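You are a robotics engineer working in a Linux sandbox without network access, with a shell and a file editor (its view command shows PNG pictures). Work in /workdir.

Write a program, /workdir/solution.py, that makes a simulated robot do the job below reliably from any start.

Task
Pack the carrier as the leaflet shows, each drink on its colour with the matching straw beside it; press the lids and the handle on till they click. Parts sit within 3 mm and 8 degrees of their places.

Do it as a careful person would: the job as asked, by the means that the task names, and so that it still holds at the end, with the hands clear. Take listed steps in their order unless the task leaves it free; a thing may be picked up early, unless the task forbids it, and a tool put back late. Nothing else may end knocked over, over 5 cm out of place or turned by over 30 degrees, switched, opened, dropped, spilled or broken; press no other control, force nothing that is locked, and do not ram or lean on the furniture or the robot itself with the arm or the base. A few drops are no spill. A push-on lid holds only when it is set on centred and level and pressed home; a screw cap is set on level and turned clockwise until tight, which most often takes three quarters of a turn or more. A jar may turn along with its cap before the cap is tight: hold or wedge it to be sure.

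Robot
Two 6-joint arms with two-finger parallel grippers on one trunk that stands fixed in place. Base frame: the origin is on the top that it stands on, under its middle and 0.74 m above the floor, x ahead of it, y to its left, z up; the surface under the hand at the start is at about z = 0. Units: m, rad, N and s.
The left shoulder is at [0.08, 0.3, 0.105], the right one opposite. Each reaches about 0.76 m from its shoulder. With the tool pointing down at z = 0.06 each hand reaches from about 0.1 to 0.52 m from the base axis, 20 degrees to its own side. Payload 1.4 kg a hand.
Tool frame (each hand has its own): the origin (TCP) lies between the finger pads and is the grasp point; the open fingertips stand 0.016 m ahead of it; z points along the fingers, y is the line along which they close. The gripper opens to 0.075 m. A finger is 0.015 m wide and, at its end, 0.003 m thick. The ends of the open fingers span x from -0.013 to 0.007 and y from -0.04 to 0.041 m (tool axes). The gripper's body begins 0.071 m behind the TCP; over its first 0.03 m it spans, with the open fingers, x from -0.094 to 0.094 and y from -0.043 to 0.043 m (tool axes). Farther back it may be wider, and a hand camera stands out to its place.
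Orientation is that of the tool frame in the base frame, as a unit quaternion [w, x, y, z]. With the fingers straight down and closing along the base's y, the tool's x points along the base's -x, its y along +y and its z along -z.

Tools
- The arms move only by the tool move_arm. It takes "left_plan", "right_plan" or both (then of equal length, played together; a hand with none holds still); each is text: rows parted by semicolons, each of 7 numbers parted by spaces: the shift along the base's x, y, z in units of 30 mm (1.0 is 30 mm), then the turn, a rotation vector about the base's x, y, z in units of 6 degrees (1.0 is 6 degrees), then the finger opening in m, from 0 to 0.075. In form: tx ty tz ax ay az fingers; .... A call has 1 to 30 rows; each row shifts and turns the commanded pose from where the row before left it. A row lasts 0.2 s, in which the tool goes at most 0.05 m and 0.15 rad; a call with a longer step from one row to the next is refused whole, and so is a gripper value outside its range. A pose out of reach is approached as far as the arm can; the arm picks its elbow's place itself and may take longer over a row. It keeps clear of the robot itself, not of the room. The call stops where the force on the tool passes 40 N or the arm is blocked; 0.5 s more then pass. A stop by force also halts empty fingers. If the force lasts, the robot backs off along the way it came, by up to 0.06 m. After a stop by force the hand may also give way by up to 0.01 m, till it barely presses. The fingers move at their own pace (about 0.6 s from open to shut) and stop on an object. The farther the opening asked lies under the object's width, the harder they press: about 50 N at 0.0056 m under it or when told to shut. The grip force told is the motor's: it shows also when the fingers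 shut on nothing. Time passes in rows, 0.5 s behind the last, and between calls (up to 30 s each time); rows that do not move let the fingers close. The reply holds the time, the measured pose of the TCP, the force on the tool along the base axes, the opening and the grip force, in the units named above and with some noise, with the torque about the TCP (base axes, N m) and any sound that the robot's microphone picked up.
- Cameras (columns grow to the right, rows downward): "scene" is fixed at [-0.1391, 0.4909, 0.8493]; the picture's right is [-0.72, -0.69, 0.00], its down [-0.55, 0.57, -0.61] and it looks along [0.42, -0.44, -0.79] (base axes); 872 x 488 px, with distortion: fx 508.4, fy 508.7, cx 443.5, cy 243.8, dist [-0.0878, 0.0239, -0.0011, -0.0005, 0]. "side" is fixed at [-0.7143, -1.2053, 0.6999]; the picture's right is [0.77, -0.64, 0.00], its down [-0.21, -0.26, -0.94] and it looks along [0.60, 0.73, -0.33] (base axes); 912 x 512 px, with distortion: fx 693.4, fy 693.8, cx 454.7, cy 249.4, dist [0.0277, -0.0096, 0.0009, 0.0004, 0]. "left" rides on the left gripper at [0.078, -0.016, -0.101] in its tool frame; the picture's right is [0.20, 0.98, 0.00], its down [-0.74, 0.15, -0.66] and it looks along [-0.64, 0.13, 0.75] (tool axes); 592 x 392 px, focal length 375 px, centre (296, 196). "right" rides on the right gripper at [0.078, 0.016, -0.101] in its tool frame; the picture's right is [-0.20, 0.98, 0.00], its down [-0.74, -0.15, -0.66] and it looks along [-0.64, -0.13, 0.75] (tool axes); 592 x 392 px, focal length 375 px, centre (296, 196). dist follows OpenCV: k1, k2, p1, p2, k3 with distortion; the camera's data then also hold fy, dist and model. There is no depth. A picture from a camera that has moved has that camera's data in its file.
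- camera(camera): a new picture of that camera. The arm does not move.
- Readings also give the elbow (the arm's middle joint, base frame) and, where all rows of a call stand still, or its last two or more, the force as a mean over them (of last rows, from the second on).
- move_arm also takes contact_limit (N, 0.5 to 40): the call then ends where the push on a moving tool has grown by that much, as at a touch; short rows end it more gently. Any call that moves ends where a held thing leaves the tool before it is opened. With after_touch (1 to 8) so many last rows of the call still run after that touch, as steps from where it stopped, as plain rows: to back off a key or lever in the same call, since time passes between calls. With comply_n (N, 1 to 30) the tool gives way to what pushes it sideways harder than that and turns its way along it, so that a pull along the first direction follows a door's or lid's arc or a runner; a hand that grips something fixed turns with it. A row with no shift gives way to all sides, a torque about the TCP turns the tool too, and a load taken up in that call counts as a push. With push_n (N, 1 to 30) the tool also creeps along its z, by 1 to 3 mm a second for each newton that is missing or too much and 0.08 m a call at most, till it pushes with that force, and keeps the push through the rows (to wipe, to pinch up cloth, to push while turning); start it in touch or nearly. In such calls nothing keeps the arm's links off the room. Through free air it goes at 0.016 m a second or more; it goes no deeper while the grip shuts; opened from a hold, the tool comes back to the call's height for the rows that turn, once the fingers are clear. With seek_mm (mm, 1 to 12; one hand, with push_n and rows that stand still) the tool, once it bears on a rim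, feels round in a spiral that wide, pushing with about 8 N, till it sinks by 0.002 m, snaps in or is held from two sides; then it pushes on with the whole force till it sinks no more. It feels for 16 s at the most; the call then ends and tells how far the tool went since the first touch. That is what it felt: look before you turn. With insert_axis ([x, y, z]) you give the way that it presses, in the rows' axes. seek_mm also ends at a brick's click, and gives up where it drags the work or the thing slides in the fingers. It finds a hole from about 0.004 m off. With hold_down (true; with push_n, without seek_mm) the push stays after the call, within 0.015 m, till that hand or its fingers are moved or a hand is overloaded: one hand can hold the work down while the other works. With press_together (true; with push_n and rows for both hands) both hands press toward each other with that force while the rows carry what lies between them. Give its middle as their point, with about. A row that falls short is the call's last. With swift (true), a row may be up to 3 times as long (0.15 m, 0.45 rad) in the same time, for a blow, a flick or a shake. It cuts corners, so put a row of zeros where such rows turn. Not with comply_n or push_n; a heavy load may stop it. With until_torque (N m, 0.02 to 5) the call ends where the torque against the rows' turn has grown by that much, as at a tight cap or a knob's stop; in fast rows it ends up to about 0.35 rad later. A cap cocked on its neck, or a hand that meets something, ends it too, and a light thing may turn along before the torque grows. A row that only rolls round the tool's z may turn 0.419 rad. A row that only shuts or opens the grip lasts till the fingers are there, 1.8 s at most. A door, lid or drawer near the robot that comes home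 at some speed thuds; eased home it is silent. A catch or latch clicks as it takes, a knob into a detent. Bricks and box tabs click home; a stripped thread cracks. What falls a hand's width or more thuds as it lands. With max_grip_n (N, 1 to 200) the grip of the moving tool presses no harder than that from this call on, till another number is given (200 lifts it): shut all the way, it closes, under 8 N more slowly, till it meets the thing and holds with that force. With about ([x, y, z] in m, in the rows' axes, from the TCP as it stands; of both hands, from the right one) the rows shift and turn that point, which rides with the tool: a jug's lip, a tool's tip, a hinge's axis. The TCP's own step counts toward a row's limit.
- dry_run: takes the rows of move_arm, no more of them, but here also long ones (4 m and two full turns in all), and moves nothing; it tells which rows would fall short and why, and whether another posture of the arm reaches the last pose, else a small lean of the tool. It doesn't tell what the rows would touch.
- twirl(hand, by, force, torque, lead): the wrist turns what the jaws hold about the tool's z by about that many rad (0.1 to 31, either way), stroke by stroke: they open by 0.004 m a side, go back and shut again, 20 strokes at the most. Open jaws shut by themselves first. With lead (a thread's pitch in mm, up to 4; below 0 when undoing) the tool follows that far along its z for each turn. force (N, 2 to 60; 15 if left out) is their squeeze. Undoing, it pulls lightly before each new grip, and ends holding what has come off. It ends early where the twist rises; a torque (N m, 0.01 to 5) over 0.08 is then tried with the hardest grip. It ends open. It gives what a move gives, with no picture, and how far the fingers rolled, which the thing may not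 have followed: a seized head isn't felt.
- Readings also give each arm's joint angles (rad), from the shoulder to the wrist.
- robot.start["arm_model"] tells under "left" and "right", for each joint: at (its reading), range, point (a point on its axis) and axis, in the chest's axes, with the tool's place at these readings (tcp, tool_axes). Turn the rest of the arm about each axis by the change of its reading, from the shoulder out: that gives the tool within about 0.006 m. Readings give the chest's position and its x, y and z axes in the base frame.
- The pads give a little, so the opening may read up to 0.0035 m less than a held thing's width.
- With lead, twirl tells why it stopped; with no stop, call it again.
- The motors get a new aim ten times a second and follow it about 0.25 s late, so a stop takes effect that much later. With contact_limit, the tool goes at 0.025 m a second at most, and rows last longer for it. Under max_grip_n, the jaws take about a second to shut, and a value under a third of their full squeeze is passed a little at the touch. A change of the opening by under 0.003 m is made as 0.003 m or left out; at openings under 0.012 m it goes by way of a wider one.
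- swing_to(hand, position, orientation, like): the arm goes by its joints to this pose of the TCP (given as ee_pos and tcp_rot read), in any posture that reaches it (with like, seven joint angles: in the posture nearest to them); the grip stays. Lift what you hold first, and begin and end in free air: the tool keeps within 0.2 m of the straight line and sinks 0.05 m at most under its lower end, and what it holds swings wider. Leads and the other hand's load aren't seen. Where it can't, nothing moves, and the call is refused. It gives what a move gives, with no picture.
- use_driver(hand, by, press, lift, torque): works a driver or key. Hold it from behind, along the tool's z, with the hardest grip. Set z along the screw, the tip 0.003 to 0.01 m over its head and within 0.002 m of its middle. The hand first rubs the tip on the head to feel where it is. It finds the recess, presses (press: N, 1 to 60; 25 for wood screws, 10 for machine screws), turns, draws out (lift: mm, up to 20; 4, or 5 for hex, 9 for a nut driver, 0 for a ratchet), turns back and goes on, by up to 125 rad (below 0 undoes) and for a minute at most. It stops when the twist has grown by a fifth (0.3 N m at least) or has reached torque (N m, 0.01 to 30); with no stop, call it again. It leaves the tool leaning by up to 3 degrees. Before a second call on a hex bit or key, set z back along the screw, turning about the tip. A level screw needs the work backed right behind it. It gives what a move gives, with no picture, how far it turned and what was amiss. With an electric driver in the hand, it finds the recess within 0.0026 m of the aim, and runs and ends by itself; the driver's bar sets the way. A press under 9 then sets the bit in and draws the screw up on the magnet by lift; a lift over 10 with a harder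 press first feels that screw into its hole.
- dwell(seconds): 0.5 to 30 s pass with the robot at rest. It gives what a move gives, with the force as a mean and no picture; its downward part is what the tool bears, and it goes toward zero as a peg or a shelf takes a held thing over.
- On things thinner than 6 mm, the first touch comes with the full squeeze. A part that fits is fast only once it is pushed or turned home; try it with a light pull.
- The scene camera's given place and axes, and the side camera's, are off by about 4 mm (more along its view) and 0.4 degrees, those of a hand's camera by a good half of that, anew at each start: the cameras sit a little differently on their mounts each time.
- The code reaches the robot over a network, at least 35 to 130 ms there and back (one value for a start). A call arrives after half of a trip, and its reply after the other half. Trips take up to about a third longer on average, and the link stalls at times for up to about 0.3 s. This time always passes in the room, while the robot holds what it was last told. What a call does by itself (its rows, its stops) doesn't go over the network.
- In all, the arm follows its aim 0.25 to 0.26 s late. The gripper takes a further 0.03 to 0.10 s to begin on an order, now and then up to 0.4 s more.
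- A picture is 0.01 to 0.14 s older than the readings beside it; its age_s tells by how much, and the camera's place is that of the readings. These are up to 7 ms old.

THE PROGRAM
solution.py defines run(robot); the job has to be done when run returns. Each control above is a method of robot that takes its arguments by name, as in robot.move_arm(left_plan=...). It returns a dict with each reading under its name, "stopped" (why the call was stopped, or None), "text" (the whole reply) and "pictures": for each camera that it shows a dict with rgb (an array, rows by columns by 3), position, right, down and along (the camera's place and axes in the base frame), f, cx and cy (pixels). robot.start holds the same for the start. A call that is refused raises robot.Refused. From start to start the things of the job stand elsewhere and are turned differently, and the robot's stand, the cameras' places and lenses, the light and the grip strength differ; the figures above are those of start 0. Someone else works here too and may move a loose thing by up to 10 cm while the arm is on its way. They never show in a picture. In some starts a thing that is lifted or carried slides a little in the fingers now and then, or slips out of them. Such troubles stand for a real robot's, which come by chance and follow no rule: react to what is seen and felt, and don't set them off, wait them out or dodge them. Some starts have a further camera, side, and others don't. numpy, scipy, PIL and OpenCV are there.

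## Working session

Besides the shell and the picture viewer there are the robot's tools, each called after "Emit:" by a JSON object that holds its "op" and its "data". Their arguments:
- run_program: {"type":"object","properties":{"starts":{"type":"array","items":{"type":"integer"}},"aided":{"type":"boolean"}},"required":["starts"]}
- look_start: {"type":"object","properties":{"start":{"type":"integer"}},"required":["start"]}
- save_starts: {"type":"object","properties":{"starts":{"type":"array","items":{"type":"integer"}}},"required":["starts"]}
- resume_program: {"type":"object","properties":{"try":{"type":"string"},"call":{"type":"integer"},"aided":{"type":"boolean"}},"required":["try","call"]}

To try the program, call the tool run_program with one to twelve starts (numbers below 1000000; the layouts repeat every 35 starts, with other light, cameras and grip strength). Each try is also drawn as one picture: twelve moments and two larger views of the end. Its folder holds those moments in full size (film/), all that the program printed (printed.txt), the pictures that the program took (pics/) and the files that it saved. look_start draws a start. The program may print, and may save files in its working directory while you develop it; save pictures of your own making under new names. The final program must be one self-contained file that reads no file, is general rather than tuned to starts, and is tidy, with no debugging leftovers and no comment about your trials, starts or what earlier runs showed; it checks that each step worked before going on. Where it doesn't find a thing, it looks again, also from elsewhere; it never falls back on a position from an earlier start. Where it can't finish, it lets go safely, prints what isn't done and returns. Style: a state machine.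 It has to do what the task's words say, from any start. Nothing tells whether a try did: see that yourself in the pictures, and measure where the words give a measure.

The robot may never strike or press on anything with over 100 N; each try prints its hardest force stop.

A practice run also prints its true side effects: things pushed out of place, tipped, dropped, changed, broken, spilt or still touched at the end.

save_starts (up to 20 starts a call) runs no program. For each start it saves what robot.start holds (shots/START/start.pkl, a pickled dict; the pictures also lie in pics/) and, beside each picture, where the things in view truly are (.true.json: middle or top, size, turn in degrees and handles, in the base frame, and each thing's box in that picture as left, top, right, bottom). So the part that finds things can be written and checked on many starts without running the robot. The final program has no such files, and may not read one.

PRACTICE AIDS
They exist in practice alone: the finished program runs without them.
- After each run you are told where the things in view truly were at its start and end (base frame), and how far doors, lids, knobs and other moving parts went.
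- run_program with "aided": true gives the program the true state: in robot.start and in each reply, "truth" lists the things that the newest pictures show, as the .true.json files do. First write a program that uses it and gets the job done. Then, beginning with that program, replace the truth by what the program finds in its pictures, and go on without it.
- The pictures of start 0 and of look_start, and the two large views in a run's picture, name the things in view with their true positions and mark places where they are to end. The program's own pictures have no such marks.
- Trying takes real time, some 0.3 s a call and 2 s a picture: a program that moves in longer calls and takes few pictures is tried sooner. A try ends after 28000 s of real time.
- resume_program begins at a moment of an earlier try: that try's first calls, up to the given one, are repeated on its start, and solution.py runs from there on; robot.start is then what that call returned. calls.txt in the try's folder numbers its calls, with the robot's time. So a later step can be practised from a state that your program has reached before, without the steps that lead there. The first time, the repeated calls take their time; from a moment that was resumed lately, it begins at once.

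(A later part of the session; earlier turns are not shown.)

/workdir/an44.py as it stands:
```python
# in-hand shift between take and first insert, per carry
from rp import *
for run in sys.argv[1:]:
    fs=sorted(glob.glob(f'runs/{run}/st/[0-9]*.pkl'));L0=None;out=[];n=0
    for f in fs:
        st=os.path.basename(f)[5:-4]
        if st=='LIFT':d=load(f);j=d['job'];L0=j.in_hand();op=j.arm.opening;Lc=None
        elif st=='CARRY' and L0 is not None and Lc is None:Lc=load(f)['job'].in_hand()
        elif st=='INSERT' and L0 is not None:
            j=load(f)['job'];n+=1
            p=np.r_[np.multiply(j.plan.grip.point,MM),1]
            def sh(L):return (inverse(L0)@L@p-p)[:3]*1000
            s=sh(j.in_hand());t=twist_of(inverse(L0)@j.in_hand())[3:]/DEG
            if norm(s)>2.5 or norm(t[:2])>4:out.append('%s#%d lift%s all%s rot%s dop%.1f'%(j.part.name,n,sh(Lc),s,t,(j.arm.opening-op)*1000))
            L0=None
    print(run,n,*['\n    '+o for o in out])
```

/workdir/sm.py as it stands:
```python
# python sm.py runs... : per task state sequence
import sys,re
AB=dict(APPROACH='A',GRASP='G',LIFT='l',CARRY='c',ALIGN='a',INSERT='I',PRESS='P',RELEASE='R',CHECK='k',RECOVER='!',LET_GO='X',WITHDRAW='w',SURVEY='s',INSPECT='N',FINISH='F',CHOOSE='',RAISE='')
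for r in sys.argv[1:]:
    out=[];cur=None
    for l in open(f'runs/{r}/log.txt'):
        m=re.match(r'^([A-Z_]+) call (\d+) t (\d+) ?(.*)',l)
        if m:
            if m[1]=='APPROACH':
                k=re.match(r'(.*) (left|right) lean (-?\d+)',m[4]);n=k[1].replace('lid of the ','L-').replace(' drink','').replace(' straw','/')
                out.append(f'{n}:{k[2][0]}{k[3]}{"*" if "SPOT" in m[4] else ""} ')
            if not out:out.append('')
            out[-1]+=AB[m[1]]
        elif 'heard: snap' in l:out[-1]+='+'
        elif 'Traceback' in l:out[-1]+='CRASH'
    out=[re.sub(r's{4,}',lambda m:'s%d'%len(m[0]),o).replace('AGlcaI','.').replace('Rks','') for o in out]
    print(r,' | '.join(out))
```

Emit:
{"op": "run_program", "data": {"starts": [21,22,23,24,26,27,28,30,31,32,33,34], "aided": true}}

```text
start 21: the program ran to its end; ended at 895 s after 583 calls; force stops 0; side effects: none; picture: runs/017_start21/film.png
truly, at the start (base frame, m): cup carrier middle [0.353, 0.205, 0.022], turned -90.0 degrees; jelly drink middle [0.256, 0.466, 0.046], turned -89.0 degrees; wide straw middle [0.47, -0.085, 0.078], turned -90.0 degrees; jelly drink middle [0.339, 0.583, 0.046], turned -89.0 degrees; wide straw middle [0.47, 0.005, 0.078], turned -90.0 degrees; jelly drink middle [0.341, 0.468, 0.046], turned -89.0 degrees; wide straw middle [0.47, -0.13, 0.078], turned -90.0 degrees; jelly drink middle [0.254, 0.581, 0.046], turned -89.0 degrees; wide straw middle [0.47, -0.04, 0.078], turned -90.0 degrees; tall ice pack middle [0.434, 0.585, 0.038], turned -89.0 degrees; syrup bottle middle [0.436, 0.47, 0.039], turned -89.0 degrees; drink lid middle [0.265, -0.007, 0.014], turned -90.0 degrees; drink lid middle [0.265, -0.095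, 0.014], turned -90.0 degrees; drink lid middle [0.36, -0.007, 0.014], turned -90.0 degrees; drink lid middle [0.36, -0.095, 0.014], turned -90.0 degrees; carrier handle middle [0.38, -0.18, 0.074], turned -90.0 degrees
truly, at the end (base frame, m): cup carrier middle [0.353, 0.205, 0.022], turned -90.0 degrees; jelly drink middle [0.394, 0.268, 0.05], turned -118.0 degrees; wide straw middle [0.419, 0.317, 0.082], turned -89.0 degrees; jelly drink middle [0.395, 0.145, 0.05], turned -163.0 degrees; wide straw middle [0.42, 0.094, 0.082], turned -45.0 degrees; jelly drink middle [0.308, 0.267, 0.05], turned -133.0 degrees; wide straw middle [0.287, 0.316, 0.082], turned -15.0 degrees; jelly drink middle [0.309, 0.145, 0.05], turned -179.0 degrees; wide straw middle [0.287, 0.093, 0.082], turned -61.0 degrees; tall ice pack middle [0.354, 0.206, 0.042], turned -89.0 degrees; syrup bottle middle [0.354, 0.099, 0.043], turned 77.0 degrees; drink lid middle [0.394, 0.268, 0.097], turned -14.0 degrees; drink lid middle [0.309, 0.145, 0.097], turned -16.0 degrees; drink lid middle [0.395, 0.145, 0.097], turned -27.0 degrees; drink lid middle [0.308, 0.267, 0.097], turned -105.0 degrees; carrier handle middle [0.353, 0.205, 0.078], turned -90.0 degrees
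pink straw: the part doesn't go in
handle: set down, to be gripped anew
done 15 calls 583 looks 166

start 22: the program ran to its end; ended at 863 s after 557 calls; force stops 0; side effects: none; picture: runs/017_start22/film.png
truly, at the start (base frame, m): cup carrier middle [0.376, 0.202, 0.022], turned -89.0 degrees; jelly drink middle [0.225, 0.476, 0.046], turned -92.0 degrees; wide straw middle [0.47, -0.085, 0.078], turned -90.0 degrees; jelly drink middle [0.314, 0.588, 0.046], turned -92.0 degrees; wide straw middle [0.47, 0.005, 0.078], turned -90.0 degrees; jelly drink middle [0.31, 0.473, 0.046], turned -92.0 degrees; wide straw middle [0.47, -0.13, 0.078], turned -90.0 degrees; jelly drink middle [0.229, 0.591, 0.046], turned -92.0 degrees; wide straw middle [0.47, -0.04, 0.078], turned -90.0 degrees; tall ice pack middle [0.409, 0.584, 0.038], turned -92.0 degrees; syrup bottle middle [0.405, 0.469, 0.039], turned -92.0 degrees; drink lid middle [0.265, -0.007, 0.014], turned -90.0 degrees; drink lid middle [0.265, -0.095, 0.014], turned -90.0 degrees; drink lid middle [0.36, -0.007, 0.014], turned -90.0 degrees; drink lid middle [0.36, -0.095, 0.014], turned -90.0 degrees; carrier handle middle [0.38, -0.18, 0.074], turned -90.0 degrees
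truly, at the end (base frame, m): cup carrier middle [0.376, 0.202, 0.022], turned -89.0 degrees; jelly drink middle [0.416, 0.265, 0.05], turned -120.0 degrees; wide straw middle [0.439, 0.315, 0.082], turned -88.0 degrees; jelly drink middle [0.419, 0.143, 0.05], turned -166.0 degrees; wide straw middle [0.445, 0.093, 0.082], turned -59.0 degrees; jelly drink middle [0.33, 0.263, 0.05], turned -135.0 degrees; wide straw middle [0.307, 0.311, 0.082], turned -104.0 degrees; jelly drink middle [0.333, 0.141, 0.05], turned 180.0 degrees; wide straw middle [0.313, 0.089, 0.082], turned -58.0 degrees; tall ice pack middle [0.376, 0.203, 0.042], turned -88.0 degrees; syrup bottle middle [0.378, 0.096, 0.043], turned -165.0 degrees; drink lid middle [0.416, 0.265, 0.097], turned -14.0 degrees; drink lid middle [0.33, 0.263, 0.097], turned -11.0 degrees; drink lid middle [0.419, 0.143, 0.097], turned -90.0 degrees; drink lid middle [0.333, 0.141, 0.097], turned -120.0 degrees; carrier handle middle [0.376, 0.202, 0.078], turned -89.0 degrees
handle: set down, to be gripped anew
done 15 calls 557 looks 153

start 23: the program ran to its end; ended at 864 s after 529 calls; force stops 0; side effects: none; picture: runs/017_start23/film.png
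truly, at the start (base frame, m): cup carrier middle [0.369, 0.212, 0.022], turned 102.0 degrees; jelly drink middle [0.223, 0.481, 0.046], turned -86.0 degrees; wide straw middle [0.47, -0.085, 0.078], turned -90.0 degrees; jelly drink middle [0.301, 0.601, 0.046], turned -86.0 degrees; wide straw middle [0.47, 0.005, 0.078], turned -90.0 degrees; jelly drink middle [0.308, 0.486, 0.046], turned -86.0 degrees; wide straw middle [0.47, -0.13, 0.078], turned -90.0 degrees; jelly drink middle [0.216, 0.595, 0.046], turned -86.0 degrees; wide straw middle [0.47, -0.04, 0.078], turned -90.0 degrees; tall ice pack middle [0.395, 0.607, 0.038], turned -86.0 degrees; syrup bottle middle [0.403, 0.493, 0.039], turned -86.0 degrees; drink lid middle [0.265, -0.007, 0.014], turned -90.0 degrees; drink lid middle [0.265, -0.095, 0.014], turned -90.0 degrees; drink lid middle [0.36, -0.007, 0.014], turned -90.0 degrees; drink lid middle [0.36, -0.095, 0.014], turned -90.0 degrees; carrier handle middle [0.38, -0.18, 0.074], turned -90.0 degrees
truly, at the end (base frame, m): cup carrier middle [0.369, 0.212, 0.022], turned 102.0 degrees; jelly drink middle [0.338, 0.144, 0.05], turned -150.0 degrees; wide straw middle [0.327, 0.089, 0.082], turned -49.0 degrees; jelly drink middle [0.313, 0.264, 0.05], turned -135.0 degrees; wide straw middle [0.282, 0.307, 0.082], turned -63.0 degrees; jelly drink middle [0.423, 0.162, 0.05], turned -135.0 degrees; wide straw middle [0.457, 0.116, 0.082], turned -109.0 degrees; jelly drink middle [0.398, 0.281, 0.05], turned -119.0 degrees; wide straw middle [0.412, 0.333, 0.082], turned -78.0 degrees; tall ice pack middle [0.368, 0.212, 0.042], turned -78.0 degrees; syrup bottle middle [0.348, 0.316, 0.043], turned 91.0 degrees; drink lid middle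 [0.398, 0.281, 0.097], turned -3.0 degrees; drink lid middle [0.313, 0.264, 0.097], turned -3.0 degrees; drink lid middle [0.423, 0.162, 0.097], turned -51.0 degrees; drink lid middle [0.338, 0.144, 0.097], turned -95.0 degrees; carrier handle middle [0.369, 0.212, 0.078], turned -79.0 degrees
handle: the right arm stopped in row 3 (right hand): the arm was blocked; the commanded pose is now the measured one
done 15 calls 529 looks 144

start 24: the program ran to its end; ended at 799 s after 520 calls; force stops 0; side effects: none; picture: runs/017_start24/film.png
truly, at the start (base frame, m): cup carrier middle [0.33, 0.185, 0.022], turned -10.0 degrees; jelly drink middle [0.208, 0.484, 0.046], turned -96.0 degrees; wide straw middle [0.47, -0.085, 0.078], turned -90.0 degrees; jelly drink middle [0.304, 0.59, 0.046], turned -96.0 degrees; wide straw middle [0.47, 0.005, 0.078], turned -90.0 degrees; jelly drink middle [0.293, 0.475, 0.046], turned -96.0 degrees; wide straw middle [0.47, -0.13, 0.078], turned -90.0 degrees; jelly drink middle [0.22, 0.598, 0.046], turned -96.0 degrees; wide straw middle [0.47, -0.04, 0.078], turned -90.0 degrees; tall ice pack middle [0.399, 0.58, 0.038], turned -96.0 degrees; syrup bottle middle [0.387, 0.466, 0.039], turned -96.0 degrees; drink lid middle [0.265, -0.007, 0.014], turned -90.0 degrees; drink lid middle [0.265, -0.095, 0.014], turned -90.0 degrees; drink lid middle [0.36, -0.007, 0.014], turned -90.0 degrees; drink lid middle [0.36, -0.095, 0.014], turned -90.0 degrees; carrier handle middle [0.38, -0.18, 0.074], turned -90.0 degrees
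truly, at the end (base frame, m): cup carrier middle [0.33, 0.185, 0.022], turned -10.0 degrees; jelly drink middle [0.277, 0.237, 0.05], turned -136.0 degrees; wide straw middle [0.232, 0.268, 0.082], turned -25.0 degrees; jelly drink middle [0.396, 0.216, 0.05], turned -151.0 degrees; wide straw middle [0.451, 0.23, 0.082], turned -40.0 degrees; jelly drink middle [0.261, 0.153, 0.05], turned -166.0 degrees; wide straw middle [0.21, 0.139, 0.082], turned -55.0 degrees; jelly drink middle [0.382, 0.133, 0.05], turned 180.0 degrees; wide straw middle [0.428, 0.1, 0.082], turned -55.0 degrees; tall ice pack middle [0.329, 0.184, 0.042], turned 170.0 degrees; syrup bottle middle [0.434, 0.166, 0.043], turned -135.0 degrees; drink lid middle [0.382, 0.133, 0.097], turned -40.0 degrees; drink lid middle [0.277, 0.237, 0.097], turned -56.0 degrees; drink lid middle [0.396, 0.216, 0.097], turned -69.0 degrees; drink lid middle [0.261, 0.153, 0.097], turned -114.0 degrees; carrier handle middle [0.33, 0.185, 0.078], turned -10.0 degrees
handle: no way to the seat
handle: no way to the seat
handle: no way to the seat
handle: set down, to be gripped anew
done 15 calls 520 looks 145

start 26: the program ran to its end; ended at 844 s after 508 calls; force stops 0; side effects: none; picture: runs/017_start26/film.png
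truly, at the start (base frame, m): cup carrier middle [0.343, 0.023, 0.022], turned 94.0 degrees; jelly drink middle [0.266, 0.273, 0.046], turned -86.0 degrees; wide straw middle [0.47, -0.285, 0.078], turned -90.0 degrees; jelly drink middle [0.343, 0.393, 0.046], turned -86.0 degrees; wide straw middle [0.47, -0.195, 0.078], turned -90.0 degrees; jelly drink middle [0.35, 0.278, 0.046], turned -86.0 degrees; wide straw middle [0.471, -0.33, 0.078], turned -90.0 degrees; jelly drink middle [0.258, 0.387, 0.046], turned -86.0 degrees; wide straw middle [0.47, -0.24, 0.078], turned -90.0 degrees; tall ice pack middle [0.438, 0.399, 0.038], turned -86.0 degrees; syrup bottle middle [0.445, 0.284, 0.039], turned -86.0 degrees; drink lid middle [0.265, -0.207, 0.014], turned -90.0 degrees; drink lid middle [0.265, -0.295, 0.014], turned -90.0 degrees; drink lid middle [0.36, -0.207, 0.014], turned -90.0 degrees; drink lid middle [0.36, -0.295, 0.014], turned -90.0 degrees; carrier handle middle [0.38, -0.38, 0.074], turned -90.0 degrees
truly, at the end (base frame, m): cup carrier middle [0.343, 0.023, 0.022], turned 94.0 degrees; jelly drink middle [0.305, -0.039, 0.05], turned -127.0 degrees; wide straw middle [0.285, -0.092, 0.082], turned -27.0 degrees; jelly drink middle [0.297, 0.082, 0.05], turned -127.0 degrees; wide straw middle [0.27, 0.129, 0.082], turned -26.0 degrees; jelly drink middle [0.39, -0.034, 0.05], turned -127.0 degrees; wide straw middle [0.417, -0.083, 0.082], turned -71.0 degrees; jelly drink middle [0.38, 0.088, 0.05], turned -128.0 degrees; wide straw middle [0.401, 0.139, 0.082], turned -41.0 degrees; tall ice pack middle [0.343, 0.023, 0.042], turned -86.0 degrees; syrup bottle middle [0.336, 0.129, 0.043], turned 115.0 degrees; drink lid middle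 [0.38, 0.088, 0.097], turned -23.0 degrees; drink lid middle [0.305, -0.039, 0.097], turned -73.0 degrees; drink lid middle [0.39, -0.034, 0.097], turned -86.0 degrees; drink lid middle [0.297, 0.082, 0.097], turned -24.0 degrees; carrier handle middle [0.343, 0.023, 0.078], turned -86.0 degrees
done 15 calls 508 looks 140

start 27: the program ran to its end; ended at 803 s after 499 calls; force stops 0; side effects: none; picture: runs/017_start27/film.png
truly, at the start (base frame, m): cup carrier middle [0.37, 0.012, 0.022], turned -82.0 degrees; jelly drink middle [0.229, 0.264, 0.046], turned -92.0 degrees; wide straw middle [0.47, -0.339, 0.078], turned -90.0 degrees; jelly drink middle [0.317, 0.377, 0.046], turned -92.0 degrees; wide straw middle [0.471, -0.25, 0.078], turned -91.0 degrees; jelly drink middle [0.313, 0.262, 0.046], turned -92.0 degrees; wide straw middle [0.469, -0.384, 0.078], turned -91.0 degrees; jelly drink middle [0.232, 0.379, 0.046], turned -92.0 degrees; wide straw middle [0.47, -0.295, 0.078], turned -91.0 degrees; tall ice pack middle [0.412, 0.374, 0.038], turned -92.0 degrees; syrup bottle middle [0.408, 0.259, 0.039], turned -92.0 degrees; drink lid middle [0.266, -0.259, 0.014], turned -91.0 degrees; drink lid middle [0.265, -0.347, 0.014], turned -91.0 degrees; drink lid middle [0.361, -0.26, 0.014], turned -91.0 degrees; drink lid middle [0.36, -0.348, 0.014], turned -91.0 degrees; carrier handle middle [0.379, -0.433, 0.074], turned -91.0 degrees
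truly, at the end (base frame, m): cup carrier middle [0.37, 0.012, 0.022], turned -82.0 degrees; jelly drink middle [0.403, 0.079, 0.05], turned -129.0 degrees; wide straw middle [0.421, 0.13, 0.082], turned -37.0 degrees; jelly drink middle [0.419, -0.042, 0.05], turned -145.0 degrees; wide straw middle [0.45, -0.089, 0.082], turned 66.0 degrees; jelly drink middle [0.32, 0.065, 0.05], turned -99.0 degrees; wide straw middle [0.29, 0.113, 0.082], turned 21.0 degrees; jelly drink middle [0.335, -0.053, 0.05], turned -174.0 degrees; wide straw middle [0.32, -0.107, 0.082], turned -24.0 degrees; tall ice pack middle [0.37, 0.012, 0.042], turned -82.0 degrees; syrup bottle middle [0.384, -0.095, 0.043], turned -130.0 degrees; drink lid middle [0.403, 0.079, 0.097], turned -37.0 degrees; drink lid middle [0.32, 0.065, 0.097], turned -24.0 degrees; drink lid middle [0.419, -0.042, 0.097], turned -70.0 degrees; drink lid middle [0.335, -0.053, 0.097], turned -71.0 degrees; carrier handle middle [0.37, 0.012, 0.078], turned -83.0 degrees
done 15 calls 499 looks 143

start 28: the program ran to its end; ended at 1087 s after 696 calls; force stops 0; side effects: none; picture: runs/017_start28/film.png
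truly, at the start (base frame, m): cup carrier middle [0.369, 0.219, 0.022], turned -101.0 degrees; jelly drink middle [0.204, 0.471, 0.046], turned -81.0 degrees; wide straw middle [0.47, -0.085, 0.078], turned -90.0 degrees; jelly drink middle [0.269, 0.598, 0.046], turned -81.0 degrees; wide straw middle [0.47, 0.005, 0.078], turned -90.0 degrees; jelly drink middle [0.288, 0.484, 0.046], turned -81.0 degrees; wide straw middle [0.47, -0.13, 0.078], turned -90.0 degrees; jelly drink middle [0.185, 0.584, 0.046], turned -81.0 degrees; wide straw middle [0.47, -0.04, 0.078], turned -90.0 degrees; tall ice pack middle [0.363, 0.613, 0.038], turned -81.0 degrees; syrup bottle middle [0.381, 0.499, 0.039], turned -81.0 degrees; drink lid middle [0.265, -0.007, 0.014], turned -90.0 degrees; drink lid middle [0.265, -0.095, 0.014], turned -90.0 degrees; drink lid middle [0.36, -0.007, 0.014], turned -90.0 degrees; drink lid middle [0.36, -0.095, 0.014], turned -90.0 degrees; carrier handle middle [0.38, -0.18, 0.074], turned -90.0 degrees
truly, at the end (base frame, m): cup carrier middle [0.369, 0.219, 0.022], turned -101.0 degrees; jelly drink middle [0.422, 0.271, 0.05], turned -137.0 degrees; wide straw middle [0.457, 0.315, 0.082], turned -70.0 degrees; jelly drink middle [0.398, 0.152, 0.05], turned -167.0 degrees; wide straw middle [0.412, 0.098, 0.082], turned -41.0 degrees; jelly drink middle [0.339, 0.287, 0.05], turned -136.0 degrees; wide straw middle [0.327, 0.341, 0.082], turned -59.0 degrees; jelly drink middle [0.314, 0.169, 0.05], turned 178.0 degrees; wide straw middle [0.283, 0.123, 0.082], turned -56.0 degrees; tall ice pack middle [0.369, 0.22, 0.042], turned -102.0 degrees; syrup bottle middle [0.348, 0.115, 0.043], turned -137.0 degrees; drink lid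 middle [0.398, 0.152, 0.097], turned -27.0 degrees; drink lid middle [0.314, 0.169, 0.097], turned 32.0 degrees; drink lid middle [0.422, 0.271, 0.097], turned -41.0 degrees; drink lid middle [0.339, 0.287, 0.097], turned -81.0 degrees; carrier handle middle [0.369, 0.219, 0.078], turned -101.0 degrees
yellow straw: the part doesn't go in
yellow straw: the part doesn't go in
handle: set down, to be gripped anew
done 15 calls 696 looks 182

start 30: the program ran to its end; ended at 953 s after 578 calls; force stops 0; side effects: none; picture: runs/017_start30/film.png
truly, at the start (base frame, m): cup carrier middle [0.332, -0.005, 0.022], turned -20.0 degrees; jelly drink middle [0.234, 0.259, 0.046], turned -81.0 degrees; wide straw middle [0.47, -0.285, 0.078], turned -90.0 degrees; jelly drink middle [0.301, 0.386, 0.046], turned -81.0 degrees; wide straw middle [0.47, -0.195, 0.078], turned -90.0 degrees; jelly drink middle [0.318, 0.272, 0.046], turned -81.0 degrees; wide straw middle [0.47, -0.33, 0.078], turned -90.0 degrees; jelly drink middle [0.217, 0.373, 0.046], turned -81.0 degrees; wide straw middle [0.47, -0.24, 0.078], turned -90.0 degrees; tall ice pack middle [0.395, 0.4, 0.038], turned -81.0 degrees; syrup bottle middle [0.412, 0.286, 0.039], turned -81.0 degrees; drink lid middle [0.265, -0.207, 0.014], turned -90.0 degrees; drink lid middle [0.265, -0.295, 0.014], turned -90.0 degrees; drink lid middle [0.36, -0.207, 0.014], turned -90.0 degrees; drink lid middle [0.36, -0.295, 0.014], turned -90.0 degrees; carrier handle middle [0.38, -0.38, 0.074], turned -90.0 degrees
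truly, at the end (base frame, m): cup carrier middle [0.332, -0.005, 0.022], turned -20.0 degrees; jelly drink middle [0.288, 0.056, 0.05], turned -116.0 degrees; wide straw middle [0.25, 0.095, 0.082], turned -5.0 degrees; jelly drink middle [0.403, 0.016, 0.05], turned -131.0 degrees; wide straw middle [0.459, 0.021, 0.082], turned -125.0 degrees; jelly drink middle [0.26, -0.026, 0.05], turned -146.0 degrees; wide straw middle [0.205, -0.029, 0.082], turned -109.0 degrees; jelly drink middle [0.374, -0.065, 0.05], turned 169.0 degrees; wide straw middle [0.415, -0.104, 0.082], turned 70.0 degrees; tall ice pack middle [0.332, -0.005, 0.042], turned 160.0 degrees; syrup bottle middle [0.433, -0.04, 0.043], turned -146.0 degrees; drink lid middle [0.374, -0.065, 0.097], turned -35.0 degrees; drink lid middle [0.288, 0.056, 0.097], turned -5.0 degrees; drink lid middle [0.403, 0.016, 0.097], turned -49.0 degrees; drink lid middle [0.26, -0.026, 0.097], turned -4.0 degrees; carrier handle middle [0.332, -0.005, 0.078], turned -20.0 degrees
blue straw: the part isn't over its seat
blue straw: set down, to be gripped anew
done 15 calls 578 looks 166

start 31: the program ran to its end; ended at 869 s after 524 calls; force stops 0; side effects: none; picture: runs/017_start31/film.png
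truly, at the start (base frame, m): cup carrier middle [0.325, 0.198, 0.022], turned 178.0 degrees; jelly drink middle [0.2, 0.507, 0.046], turned -100.0 degrees; wide straw middle [0.47, -0.085, 0.078], turned -90.0 degrees; jelly drink middle [0.303, 0.606, 0.046], turned -100.0 degrees; wide straw middle [0.47, 0.005, 0.078], turned -90.0 degrees; jelly drink middle [0.283, 0.493, 0.046], turned -100.0 degrees; wide straw middle [0.47, -0.13, 0.078], turned -90.0 degrees; jelly drink middle [0.219, 0.621, 0.046], turned -100.0 degrees; wide straw middle [0.47, -0.04, 0.078], turned -90.0 degrees; tall ice pack middle [0.396, 0.59, 0.038], turned -100.0 degrees; syrup bottle middle [0.377, 0.477, 0.039], turned -100.0 degrees; drink lid middle [0.265, -0.007, 0.014], turned -90.0 degrees; drink lid middle [0.265, -0.095, 0.014], turned -90.0 degrees; drink lid middle [0.36, -0.007, 0.014], turned -90.0 degrees; drink lid middle [0.36, -0.095, 0.014], turned -90.0 degrees; carrier handle middle [0.38, -0.18, 0.074], turned -90.0 degrees
truly, at the end (base frame, m): cup carrier middle [0.325, 0.197, 0.022], turned 178.0 degrees; jelly drink middle [0.383, 0.153, 0.05], turned -177.0 degrees; wide straw middle [0.433, 0.127, 0.082], turned -62.0 degrees; jelly drink middle [0.261, 0.157, 0.05], turned -178.0 degrees; wide straw middle [0.211, 0.136, 0.082], turned -93.0 degrees; jelly drink middle [0.386, 0.238, 0.05], turned -162.0 degrees; wide straw middle [0.439, 0.258, 0.082], turned -92.0 degrees; jelly drink middle [0.265, 0.244, 0.05], turned 168.0 degrees; wide straw middle [0.217, 0.268, 0.082], turned -63.0 degrees; tall ice pack middle [0.324, 0.197, 0.042], turned 177.0 degrees; syrup bottle middle [0.218, 0.201, 0.043], turned -179.0 degrees; drink lid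 middle [0.383, 0.153, 0.097], turned -80.0 degrees; drink lid middle [0.265, 0.244, 0.097], turned -64.0 degrees; drink lid middle [0.386, 0.238, 0.097], turned -63.0 degrees; drink lid middle [0.261, 0.157, 0.097], turned -124.0 degrees; carrier handle middle [0.325, 0.197, 0.078], turned -3.0 degrees
handle: the right arm stopped in row 3 (right hand): the arm was blocked; the commanded pose is now the measured one
done 15 calls 524 looks 142

start 32: the program ran to its end; ended at 851 s after 563 calls; force stops 0; side effects: none; picture: runs/017_start32/film.png
truly, at the start (base frame, m): cup carrier middle [0.318, 0.233, 0.022], turned -7.0 degrees; jelly drink middle [0.214, 0.467, 0.046], turned -77.0 degrees; wide straw middle [0.47, -0.085, 0.078], turned -90.0 degrees; jelly drink middle [0.272, 0.597, 0.046], turned -77.0 degrees; wide straw middle [0.47, 0.005, 0.078], turned -90.0 degrees; jelly drink middle [0.297, 0.485, 0.046], turned -77.0 degrees; wide straw middle [0.47, -0.13, 0.078], turned -90.0 degrees; jelly drink middle [0.189, 0.579, 0.046], turned -77.0 degrees; wide straw middle [0.47, -0.04, 0.078], turned -90.0 degrees; tall ice pack middle [0.365, 0.618, 0.038], turned -77.0 degrees; syrup bottle middle [0.39, 0.506, 0.039], turned -77.0 degrees; drink lid middle [0.265, -0.007, 0.014], turned -90.0 degrees; drink lid middle [0.265, -0.095, 0.014], turned -90.0 degrees; drink lid middle [0.36, -0.007, 0.014], turned -90.0 degrees; drink lid middle [0.36, -0.095, 0.014], turned -90.0 degrees; carrier handle middle [0.38, -0.18, 0.074], turned -90.0 degrees
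truly, at the end (base frame, m): cup carrier middle [0.318, 0.233, 0.022], turned -7.0 degrees; jelly drink middle [0.262, 0.284, 0.05], turned -128.0 degrees; wide straw middle [0.216, 0.313, 0.082], turned 2.0 degrees; jelly drink middle [0.383, 0.268, 0.05], turned -146.0 degrees; wide straw middle [0.437, 0.285, 0.082], turned -37.0 degrees; jelly drink middle [0.251, 0.199, 0.05], turned -129.0 degrees; wide straw middle [0.199, 0.181, 0.082], turned -83.0 degrees; jelly drink middle [0.372, 0.184, 0.05], turned -159.0 degrees; wide straw middle [0.42, 0.153, 0.082], turned -52.0 degrees; tall ice pack middle [0.317, 0.232, 0.042], turned 172.0 degrees; syrup bottle middle [0.424, 0.22, 0.043], turned -114.0 degrees; drink lid middle [0.372, 0.184, 0.097], turned -9.0 degrees; drink lid middle [0.262, 0.284, 0.097], turned -6.0 degrees; drink lid middle [0.383, 0.268, 0.097], turned -23.0 degrees; drink lid middle [0.251, 0.199, 0.097], turned -96.0 degrees; carrier handle middle [0.318, 0.233, 0.078], turned -7.0 degrees
handle: set down, to be gripped anew
handle: set down, to be gripped anew
handle: set down, to be gripped anew
handle: set down, to be gripped anew
handle: the right arm stopped in row 3 (right hand): the arm was blocked; the commanded pose is now the measured one
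done 15 calls 563 looks 162

start 33: the program ran to its end; ended at 878 s after 539 calls; force stops 0; side effects: none; picture: runs/017_start33/film.png
truly, at the start (base frame, m): cup carrier middle [0.322, 0.051, 0.022], turned 171.0 degrees; jelly drink middle [0.255, 0.285, 0.046], turned -89.0 degrees; wide straw middle [0.47, -0.285, 0.078], turned -90.0 degrees; jelly drink middle [0.338, 0.402, 0.046], turned -89.0 degrees; wide straw middle [0.47, -0.195, 0.078], turned -90.0 degrees; jelly drink middle [0.34, 0.287, 0.046], turned -89.0 degrees; wide straw middle [0.47, -0.33, 0.078], turned -90.0 degrees; jelly drink middle [0.253, 0.4, 0.046], turned -89.0 degrees; wide straw middle [0.47, -0.24, 0.078], turned -90.0 degrees; tall ice pack middle [0.433, 0.403, 0.038], turned -89.0 degrees; syrup bottle middle [0.435, 0.288, 0.039], turned -89.0 degrees; drink lid middle [0.265, -0.207, 0.014], turned -90.0 degrees; drink lid middle [0.265, -0.295, 0.014], turned -90.0 degrees; drink lid middle [0.36, -0.207, 0.014], turned -90.0 degrees; drink lid middle [0.36, -0.295, 0.014], turned -90.0 degrees; carrier handle middle [0.38, -0.38, 0.074], turned -90.0 degrees
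truly, at the end (base frame, m): cup carrier middle [0.322, 0.051, 0.022], turned 171.0 degrees; jelly drink middle [0.375, -0.001, 0.05], turned -126.0 degrees; wide straw middle [0.423, -0.031, 0.082], turned -69.0 degrees; jelly drink middle [0.254, 0.019, 0.05], turned -158.0 degrees; wide straw middle [0.203, 0.003, 0.082], turned -83.0 degrees; jelly drink middle [0.388, 0.085, 0.05], turned -128.0 degrees; wide straw middle [0.443, 0.099, 0.082], turned -99.0 degrees; jelly drink middle [0.268, 0.104, 0.05], turned -157.0 degrees; wide straw middle [0.223, 0.134, 0.082], turned -39.0 degrees; tall ice pack middle [0.322, 0.051, 0.042], turned 171.0 degrees; syrup bottle middle [0.216, 0.068, 0.043], turned -143.0 degrees; drink lid middle [0.375, -0.001, 0.097], turned -35.0 degrees; drink lid middle [0.254, 0.019, 0.097], turned 5.0 degrees; drink lid middle [0.388, 0.085, 0.097], turned -54.0 degrees; drink lid middle [0.268, 0.104, 0.097], turned -21.0 degrees; carrier handle middle [0.322, 0.051, 0.078], turned -9.0 degrees
lid of the blue drink: the right arm fell short
lid of the blue drink: the right arm fell short
lid of the blue drink: the right arm fell short
lid of the blue drink: the fingers closed to 50 mm
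done 15 calls 539 looks 142

start 34: the program ran to its end; ended at 1133 s after 715 calls; force stops 0; side effects: none; picture: runs/017_start34/film.png
truly, at the start (base frame, m): cup carrier middle [0.319, 0.194, 0.022], turned 175.0 degrees; jelly drink middle [0.203, 0.52, 0.046], turned -109.0 degrees; wide straw middle [0.47, -0.085, 0.078], turned -90.0 degrees; jelly drink middle [0.321, 0.601, 0.046], turned -109.0 degrees; wide straw middle [0.47, 0.005, 0.078], turned -90.0 degrees; jelly drink middle [0.284, 0.492, 0.046], turned -109.0 degrees; wide straw middle [0.47, -0.13, 0.078], turned -90.0 degrees; jelly drink middle [0.241, 0.629, 0.046], turned -109.0 degrees; wide straw middle [0.47, -0.04, 0.078], turned -90.0 degrees; tall ice pack middle [0.411, 0.57, 0.038], turned -109.0 degrees; syrup bottle middle [0.374, 0.461, 0.039], turned -109.0 degrees; drink lid middle [0.265, -0.007, 0.014], turned -90.0 degrees; drink lid middle [0.265, -0.095, 0.014], turned -90.0 degrees; drink lid middle [0.36, -0.007, 0.014], turned -90.0 degrees; drink lid middle [0.36, -0.095, 0.014], turned -90.0 degrees; carrier handle middle [0.38, -0.18, 0.074], turned -90.0 degrees
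truly, at the end (base frame, m): cup carrier middle [0.319, 0.194, 0.022], turned 175.0 degrees; jelly drink middle [0.374, 0.146, 0.05], turned 171.0 degrees; wide straw middle [0.424, 0.118, 0.082], turned -50.0 degrees; jelly drink middle [0.253, 0.157, 0.05], turned 171.0 degrees; wide straw middle [0.203, 0.138, 0.082], turned -109.0 degrees; jelly drink middle [0.382, 0.231, 0.05], turned -144.0 degrees; wide straw middle [0.436, 0.25, 0.082], turned -79.0 degrees; jelly drink middle [0.261, 0.242, 0.05], turned 157.0 degrees; wide straw middle [0.214, 0.269, 0.082], turned -65.0 degrees; tall ice pack middle [0.319, 0.194, 0.042], turned 175.0 degrees; syrup bottle middle [0.211, 0.204, 0.043], turned 171.0 degrees; drink lid middle [0.374, 0.146, 0.097], turned -81.0 degrees; drink lid middle [0.261, 0.242, 0.097], turned -51.0 degrees; drink lid middle [0.382, 0.231, 0.097], turned -50.0 degrees; drink lid middle [0.253, 0.157, 0.097], turned -134.0 degrees; carrier handle middle [0.319, 0.194, 0.078], turned -5.0 degrees
blue straw: the part doesn't go in
blue straw: the part doesn't go in
handle: the right arm stopped in row 3 (right hand): the arm was blocked; the commanded pose is now the measured one
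handle: the right arm stopped in row 3 (right hand): the arm was blocked; the commanded pose is now the measured one
done 15 calls 715 looks 208
```

```bash
cd /workdir && ls runs/017_start33 && python sm.py $(ls runs | grep ^017) && OMP_NUM_THREADS=1 timeout 500 python an44.py $(ls runs | grep ^017); cat lg.py
```

```text
calls.pkl
calls.txt
film
film.png
log.txt
ov
pics
printed.txt
solution.py
st
017_start21 s17 | green:l7 . | pink:l7 . | blue:l7 . | yellow:l-0 . | L-green:l15 .P+ | L-pink:l7 .P+ | L-blue:l7 .P+ | L-yellow:l15 .P+ | bottle:l-0 . | ice pack:l15 . | green/:l30 . | pink/:l45 .waIwaIwaIw!scawaI | blue/:r22 . | yellow/:l45 .waI | handle:l68 .P | handle:l15 AGP+NF
017_start22 s19 | green:l15 . | pink:l7 . | blue:l7 . | yellow:l7 . | L-green:l15 .P+ | L-pink:l15 .P+ | L-blue:l22 .P+ | L-yellow:l15 .P+ | bottle:l15 . | ice pack:l22 . | green/:l38 . | pink/:l53 . | blue/:r22 . | yellow/:l45 . | handle:l68 .waIP | handle:l22 AGP+NF
017_start23 s10 | yellow:l15 . | blue:l7 . | pink:l7 . | green:l7 . | L-yellow:l15 .P+ | L-blue:l15 .P+ | L-pink:l22 .P+ | L-green:l15 .P+ | ice pack:l22 . | bottle:l-7 . | yellow/:r45 . | blue/:l45 . | pink/:r22 . | green/:l30 .waI | handle:r60 AGlcawaIP+!NF
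017_start24 s11 | green:l15 . | blue:l15 . | pink:l7 . | yellow:l7 . | L-green:l15 .P+ | L-blue:l15 .P+ | L-pink:l15 .P+ | L-yellow:l22 .P+ | bottle:l7 . | ice pack:l22 . | green/:l38 . | blue/:l38 . | pink/:l45 . | yellow/:r22 . | handle:r38 AGlc!sc!sc!scaI | handle:r38 .P+NF
017_start26 s10 | yellow:l22 . | blue:l15 . | pink:l15 . | green:l7 . | L-yellow:r15 .P+ | L-blue:r30 .P+ | L-pink:r15 .P+ | L-green:r22 .P+ | ice pack:l15 . | bottle:l-15 . | yellow/:r22 .waI | blue/:r45 . | pink/:r15 . | green/:r22 . | handle:r30 .P+NF
017_start27 s11 | green:l22 . | pink:l15 . | blue:l15 . | yellow:l7 . | L-green:r15 .P+ | L-pink:r22 .waIwaIP+ | L-blue:r15 .P+ | L-yellow:r22 .P+ | bottle:l22 . | ice pack:l15 . | green/:r-15 . | pink/:r45 . | blue/:r15 . | yellow/:r22 . | handle:r22 .P+NF
017_start28 s13 | pink:l7 . | green:l7 . | yellow:l-0 . | blue:l-0 . | L-pink:l15 .P+ | L-green:l15 .P+ | L-yellow:l15 .P+ | L-blue:l7 .P+ | ice pack:l15 . | bottle:l-7 . | pink/:l45 .waI | green/:l30 . | yellow/:l45 .waIwaIwaIw!scaIwaIwaIwaIw!scaI | blue/:r22 AGlcawaI | handle:l68 .waIP | handle:l15 AGP+NF
017_start30 s11 | green:l15 . | blue:l22 . | pink:l7 . | yellow:l7 . | L-green:r22 .P+ | L-blue:r15 .P+ | L-pink:r15 .P+ | L-yellow:r15 .P+ | bottle:l22 . | ice pack:l15 . | green/:r30 .waIwaIwaI | blue/:r-15 AGlca!sscaI | blue/:r-15 . | pink/:r22 AGlcawaI | yellow/:r15 . | handle:r22 .P+NF
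017_start31 s11 | yellow:l7 . | pink:l7 . | blue:l7 . | green:l15 . | L-yellow:l15 .P+ | L-pink:l15 .P+ | L-blue:l15 .P+ | L-green:l22 .P+ | ice pack:l22 . | bottle:l15 . | yellow/:l53 .waI | pink/:r45 . | blue/:r45 . | green/:r30 . | handle:r45 .P+!NF
017_start32 s14 | green:l7 . | blue:l7 . | pink:l7 . | yellow:l7 . | L-green:l15 .waIP+ | L-blue:l15 .P+ | L-pink:l15 .P+ | L-yellow:l22 .P+ | bottle:l7 . | ice pack:l15 . | green/:l38 . | blue/:l38 . | pink/:r60 . | yellow/:r30 . | handle:r45 .P | handle:r45 AGP | handle:r53 AGP | handle:r53 AGP | handle:r45 AGP+!NF
017_start33 s10 | yellow:l15 . | pink:l15 . | blue:l7 . | green:l7 . | L-yellow:r30 .P+ | L-pink:l22 .P+ | L-blue:r22 A!s | L-blue:r22 A!s | L-blue:r22 A!s | L-green:r15 .P+ | L-blue:r22 AG!ss | L-blue:r22 .P+ | ice pack:l15 . | bottle:l15 . | yellow/:r38 . | pink/:r30 . | blue/:r30 . | green/:r15 . | handle:r22 .P+NF
017_start34 s23 | yellow:l7 . | pink:l7 . | blue:l7 . | green:l7 . | L-yellow:l7 .P+ | L-pink:l15 .P+ | L-blue:l15 .P+ | L-green:l15 .P+ | ice pack:l15 . | bottle:l15 . | yellow/:l53 .s | pink/:r45 . | blue/:r45 .waIwaIwaIw!scawaIwaIwaIw!scaI | green/:l30 . | handle:r45 .P!scaIP+!Ns29NF
017_start21 15
017_start22 15
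017_start23 15 
    ice pack#9 lift[ 0.1 -0.2 -0. ] all[ 0.1 -0.4 -4.7] rot[ 0.8 -0.2 -0. ] dop0.0 
    bottle#10 lift[-0.1  0.6 -0.1] all[-0.2  0.8 -4.2] rot[-0.8 -0.5 -0. ] dop0.0
017_start24 16 
    handle#15 lift[ 0.   0.1 -7.3] all[-0.  -0.2 -7.4] rot[-2.1  0.3  0. ] dop0.0
017_start26 15
017_start27 15
017_start28 15
017_start30 16
017_start31 15 
    lid 2#5 lift[ 0.4 -0.4  0.6] all[ 0.4 -0.4 -4.7] rot[ 0.1  0.2 -0.1] dop-0.4 
    ice pack#9 lift[  0.2  -3.2 -19.9] all[  0.   -2.  -19.2] rot[-0.9 -0.2  0.5] dop-0.4
017_start32 15 
    lid 1#8 lift[ 1.8 -0.1  1.4] all[ 2.4 -0.1  1.1] rot[-0.   0.1 -0.1] dop0.0
017_start33 15
017_start34 15
# python lg.py run [task substring] [v]  : compact log
import sys,re
L=open(f'runs/{sys.argv[1]}/log.txt').read().split('\n');key=sys.argv[2] if len(sys.argv)>2 else '';v=sys.argv[3] if len(sys.argv)>3 else ''
on=not key
for l in L:
    m=re.match(r'^([A-Z]+) call (\d+) t (\d+) ?(.*)',l)
    if m:
        on=key in l and (m[1]!='CHOOSE')
        if on:print(l if m[1]=='APPROACH' else '%s %s t%s %s'%(m[1],m[2],m[3],l[l.rfind('op '):] if m[4] else ''))
        continue
    if not on:continue
    if l.startswith('     ') and 'm' not in v:continue
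    if l.startswith('   send') and 's' not in v:continue
    l=re.sub(r' missing \[\]| unknown 0|\d\.\ds part [a-z]+ ?[a-z0-9]*(?= seen)','',l);print(re.sub(r'\s+',' ',l).replace('[ ','[')[:200])
```

```bash
cd /workdir && python lg.py 017_start33 "lid of the blue" s | head -90; grep -n "fell short\|out of reach" runs/017_start33/log.txt | head
```

```text
APPROACH call 202 t 320 lid of the blue drink right lean 22 grip (0, 0, 28)  op 51.7
 TEXT None ["right hand out of reach, approached as far as the arm can: row 2 (row 2: the arm would meet the robot's body; short by 0.004 m and 0.017 rad)"]
SETBACK the right arm fell short
RECOVER 207 t333 op 58.7
SURVEY 210 t338 op 68.6
APPROACH call 210 t 338 lid of the blue drink right lean 22 grip (0, 0, 28)  op 68.6
 look 58 right seen 1 true [265. -295. 14.] tilt 0 yaw -90.0 err-vs-host [2.2 -0.4 -0.8]
 TEXT None ["right hand out of reach, approached as far as the arm can: row 2 (row 2: the arm would meet the robot's body; short by 0.004 m and 0.0 rad)"]
SETBACK the right arm fell short
RECOVER 215 t343 op 58.7
SURVEY 218 t348 op 68.6
APPROACH call 218 t 348 lid of the blue drink right lean 22 grip (0, 0, 28)  op 68.6
 look 59 right seen 1 true [265. -295. 14.] tilt 0 yaw -90.0 err-vs-host [2.1 -0.4 -0.8]
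 TEXT None ["right hand out of reach, approached as far as the arm can: row 2 (row 2: the arm would meet the robot's body; short by 0.003 m and 0.017 rad)"]
SETBACK the right arm fell short
RECOVER 223 t353 op 58.7
SURVEY 226 t359 op 68.6
APPROACH call 253 t 397 lid of the blue drink right lean 22 grip (0, 0, 25.5)  op 51.8
 look 68 right seen 1 true [360. -295. 14.] tilt 0 yaw -90.0 err-vs-host [2.2 -0.2 -0.7]
 look 69 right seen 1 true [360. -295. 14.] tilt 0 yaw -90.0 err-vs-host [2.3 -0.2 -0.7]
GRASP 259 t409 op 58.8
 look 70 right seen 1 true [360. -295. 14.] tilt 0 yaw -90.0 err-vs-host [2.2 -0.2 -0.6]
 settle 1 steps [-0.5 0.9 -0.9] [-0.1 0.2 0.1] -> [-1. 0.2 -0.5] [-0.3 0.3 0.1] 0.7
SETBACK the fingers closed to 50 mm
RECOVER 262 t412 op 50.3
SURVEY 265 t417 op 60.2
 SHIFT lid 2 table [1.1 4.7 0. ] [-0. -0. -0.]
 look 71 right seen 1 true [361. -290. 14.] tilt 0 yaw -89.0 err-vs-host [2.2 -0.7 -0.6]
SURVEY 267 t420 op 60.2
APPROACH call 267 t 420 lid of the blue drink right lean 22 grip (0, 0, 28)  op 60.2
 look 72 right seen 1 true [361. -290. 14.] tilt 0 yaw -89.0 err-vs-host [2.4 -0.7 -0.6]
 look 73 right seen 1 true [361. -290. 14.] tilt 0 yaw -89.0 err-vs-host [2.5 -0.8 -0.7]
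GRASP 273 t430 op 60.2
 look 74 right seen 1 true [361. -290. 14.] tilt 0 yaw -89.0 err-vs-host [2.4 -0.7 -0.7]
 settle 1 steps [-0.6 0.9 -1. ] [-0.1 0.3 0.4] -> [-0.9 -0.3 0.2] [-0.3 0.2 0.3] 0.7
LIFT 276 t433 op 39.8
 send 7 tcp [370.1 -289.8 52.7] lag [-1.9 -17.1 -19.9 13.6 5. -5.4] F [-0.7 1. -1.9] op 39.8
 look 75 right seen 1 true [361. -292. 37.] tilt 0 yaw -89.0 err-vs-host [2.2 0.2 -0.3] | off [152.5 -377.3 -60.7] tilt 0.4 doubt [0.9 0.5 1.6]
CARRY 278 t435 op 39.8
ALIGN 281 t445 op 39.8
 look 76 right seen 1 true [270. 101. 115.] tilt 0 yaw -23.0 err-vs-host [-0.3 -0.3 -0.8] | off [2.4 -3.1 17.6] tilt 0.3 doubt [0.7 0.3 0.6]
 look 77 right seen 1 true [270. 102. 108.] tilt 1 yaw -23.0 err-vs-host [-0.3 -0.3 -1. ] | off [2.3 -1.9 10.5] tilt 0.8 doubt [0.6 0.3 0.5]
 settle 4 steps [-2. 2.4 0.5] [0. -0.1 0.4] -> [0.6 0.2 1.4] [-0.7 -0.6 -1. ] 1.1
INSERT 288 t451 op 39.8
 send 6 tcp [274.5 106.4 114. ] lag [6.6 26.5 -17.7 -1.3 5.8 -9.2] F [-2.2 -4.4 -1.1] op 39.8
 look 78 right seen 1 true [268. 104. 99.] tilt 1 yaw -22.0 err-vs-host [-0.3 0.5 -0.6] | off [-0.3 0.5 1.8] tilt 0.8 doubt [0.6 0.3 0.5]
PRESS 290 t453 op 39.8
 send 3 tcp [274.6 105.4 112. ] lag [7. 66.6 11.3 40. 4.3 -3.7] F [-1. -1.7 8.5] op 39.8
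 send 3 tcp [274.1 105.5 111. ] lag [6.5 82.1 33.8 54.5 2.7 -3. ] F [-2.5 -5.1 9.2] op 39.8
 send 3 tcp [273.6 105.7 110.1] lag [6. 101.2 50. 74.9 0.7 -3.3] F [-2.3 -4.1 15.6] op 39.8
 TEXT None ['heard: snap']
 send 3 tcp [273.1 104.6 108.6] lag [5.2 117.8 69.1 87.9 2.4 -1.4] F [-1.2 -3. 19.7] op 39.8
 send 3 tcp [272.1 102.9 106. ] lag [5.5 137.7 78.8 106.4 0.7 -1.7] F [-0.7 -2. 23.1] op 39.8
 send 7 tcp [275.7 105.5 111.9] lag [5.6 5. 3.8 6.9 -2.7 -1.8] F [-0.2 -0.7 0.3] op 39.8
RELEASE 296 t462 op 39.8
 send 1 tcp [275.7 105.6 112.1] lag [6.1 5.3 4. 7. -4.3 -2. ] F [-1.5 -0.8 0.5] op 51.8
 send 11 tcp [266.6 84.5 166.1] lag [-4.7 -18.3 -29.5 17.8 9.7 -4.2] F [-0.9 0.7 -3.6] op 51.8
CHECK 298 t466 op 51.8
 look 79 right seen 1 true [268. 104. 97.] tilt 0 yaw -21.0 err-vs-host [0.1 -0.2 -0.5] | off [0.3 -0.2 -0. ] tilt 0.1 doubt [0.4 0.5 0.3]
SURVEY 299 t466 op 51.8
496:   TEXT None ["right hand out of reach, approached as far as the arm can: row 2 (row 2: the arm would meet the robot's body; short by 0.004 m and 0.017 rad)"]
497:SETBACK the right arm fell short
508:   TEXT None ["right hand out of reach, approached as far as the arm can: row 2 (row 2: the arm would meet the robot's body; short by 0.004 m and 0.0 rad)"]
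509:SETBACK the right arm fell short
520:   TEXT None ["right hand out of reach, approached as far as the arm can: row 2 (row 2: the arm would meet the robot's body; short by 0.003 m and 0.017 rad)"]
521:SETBACK the right arm fell short
```

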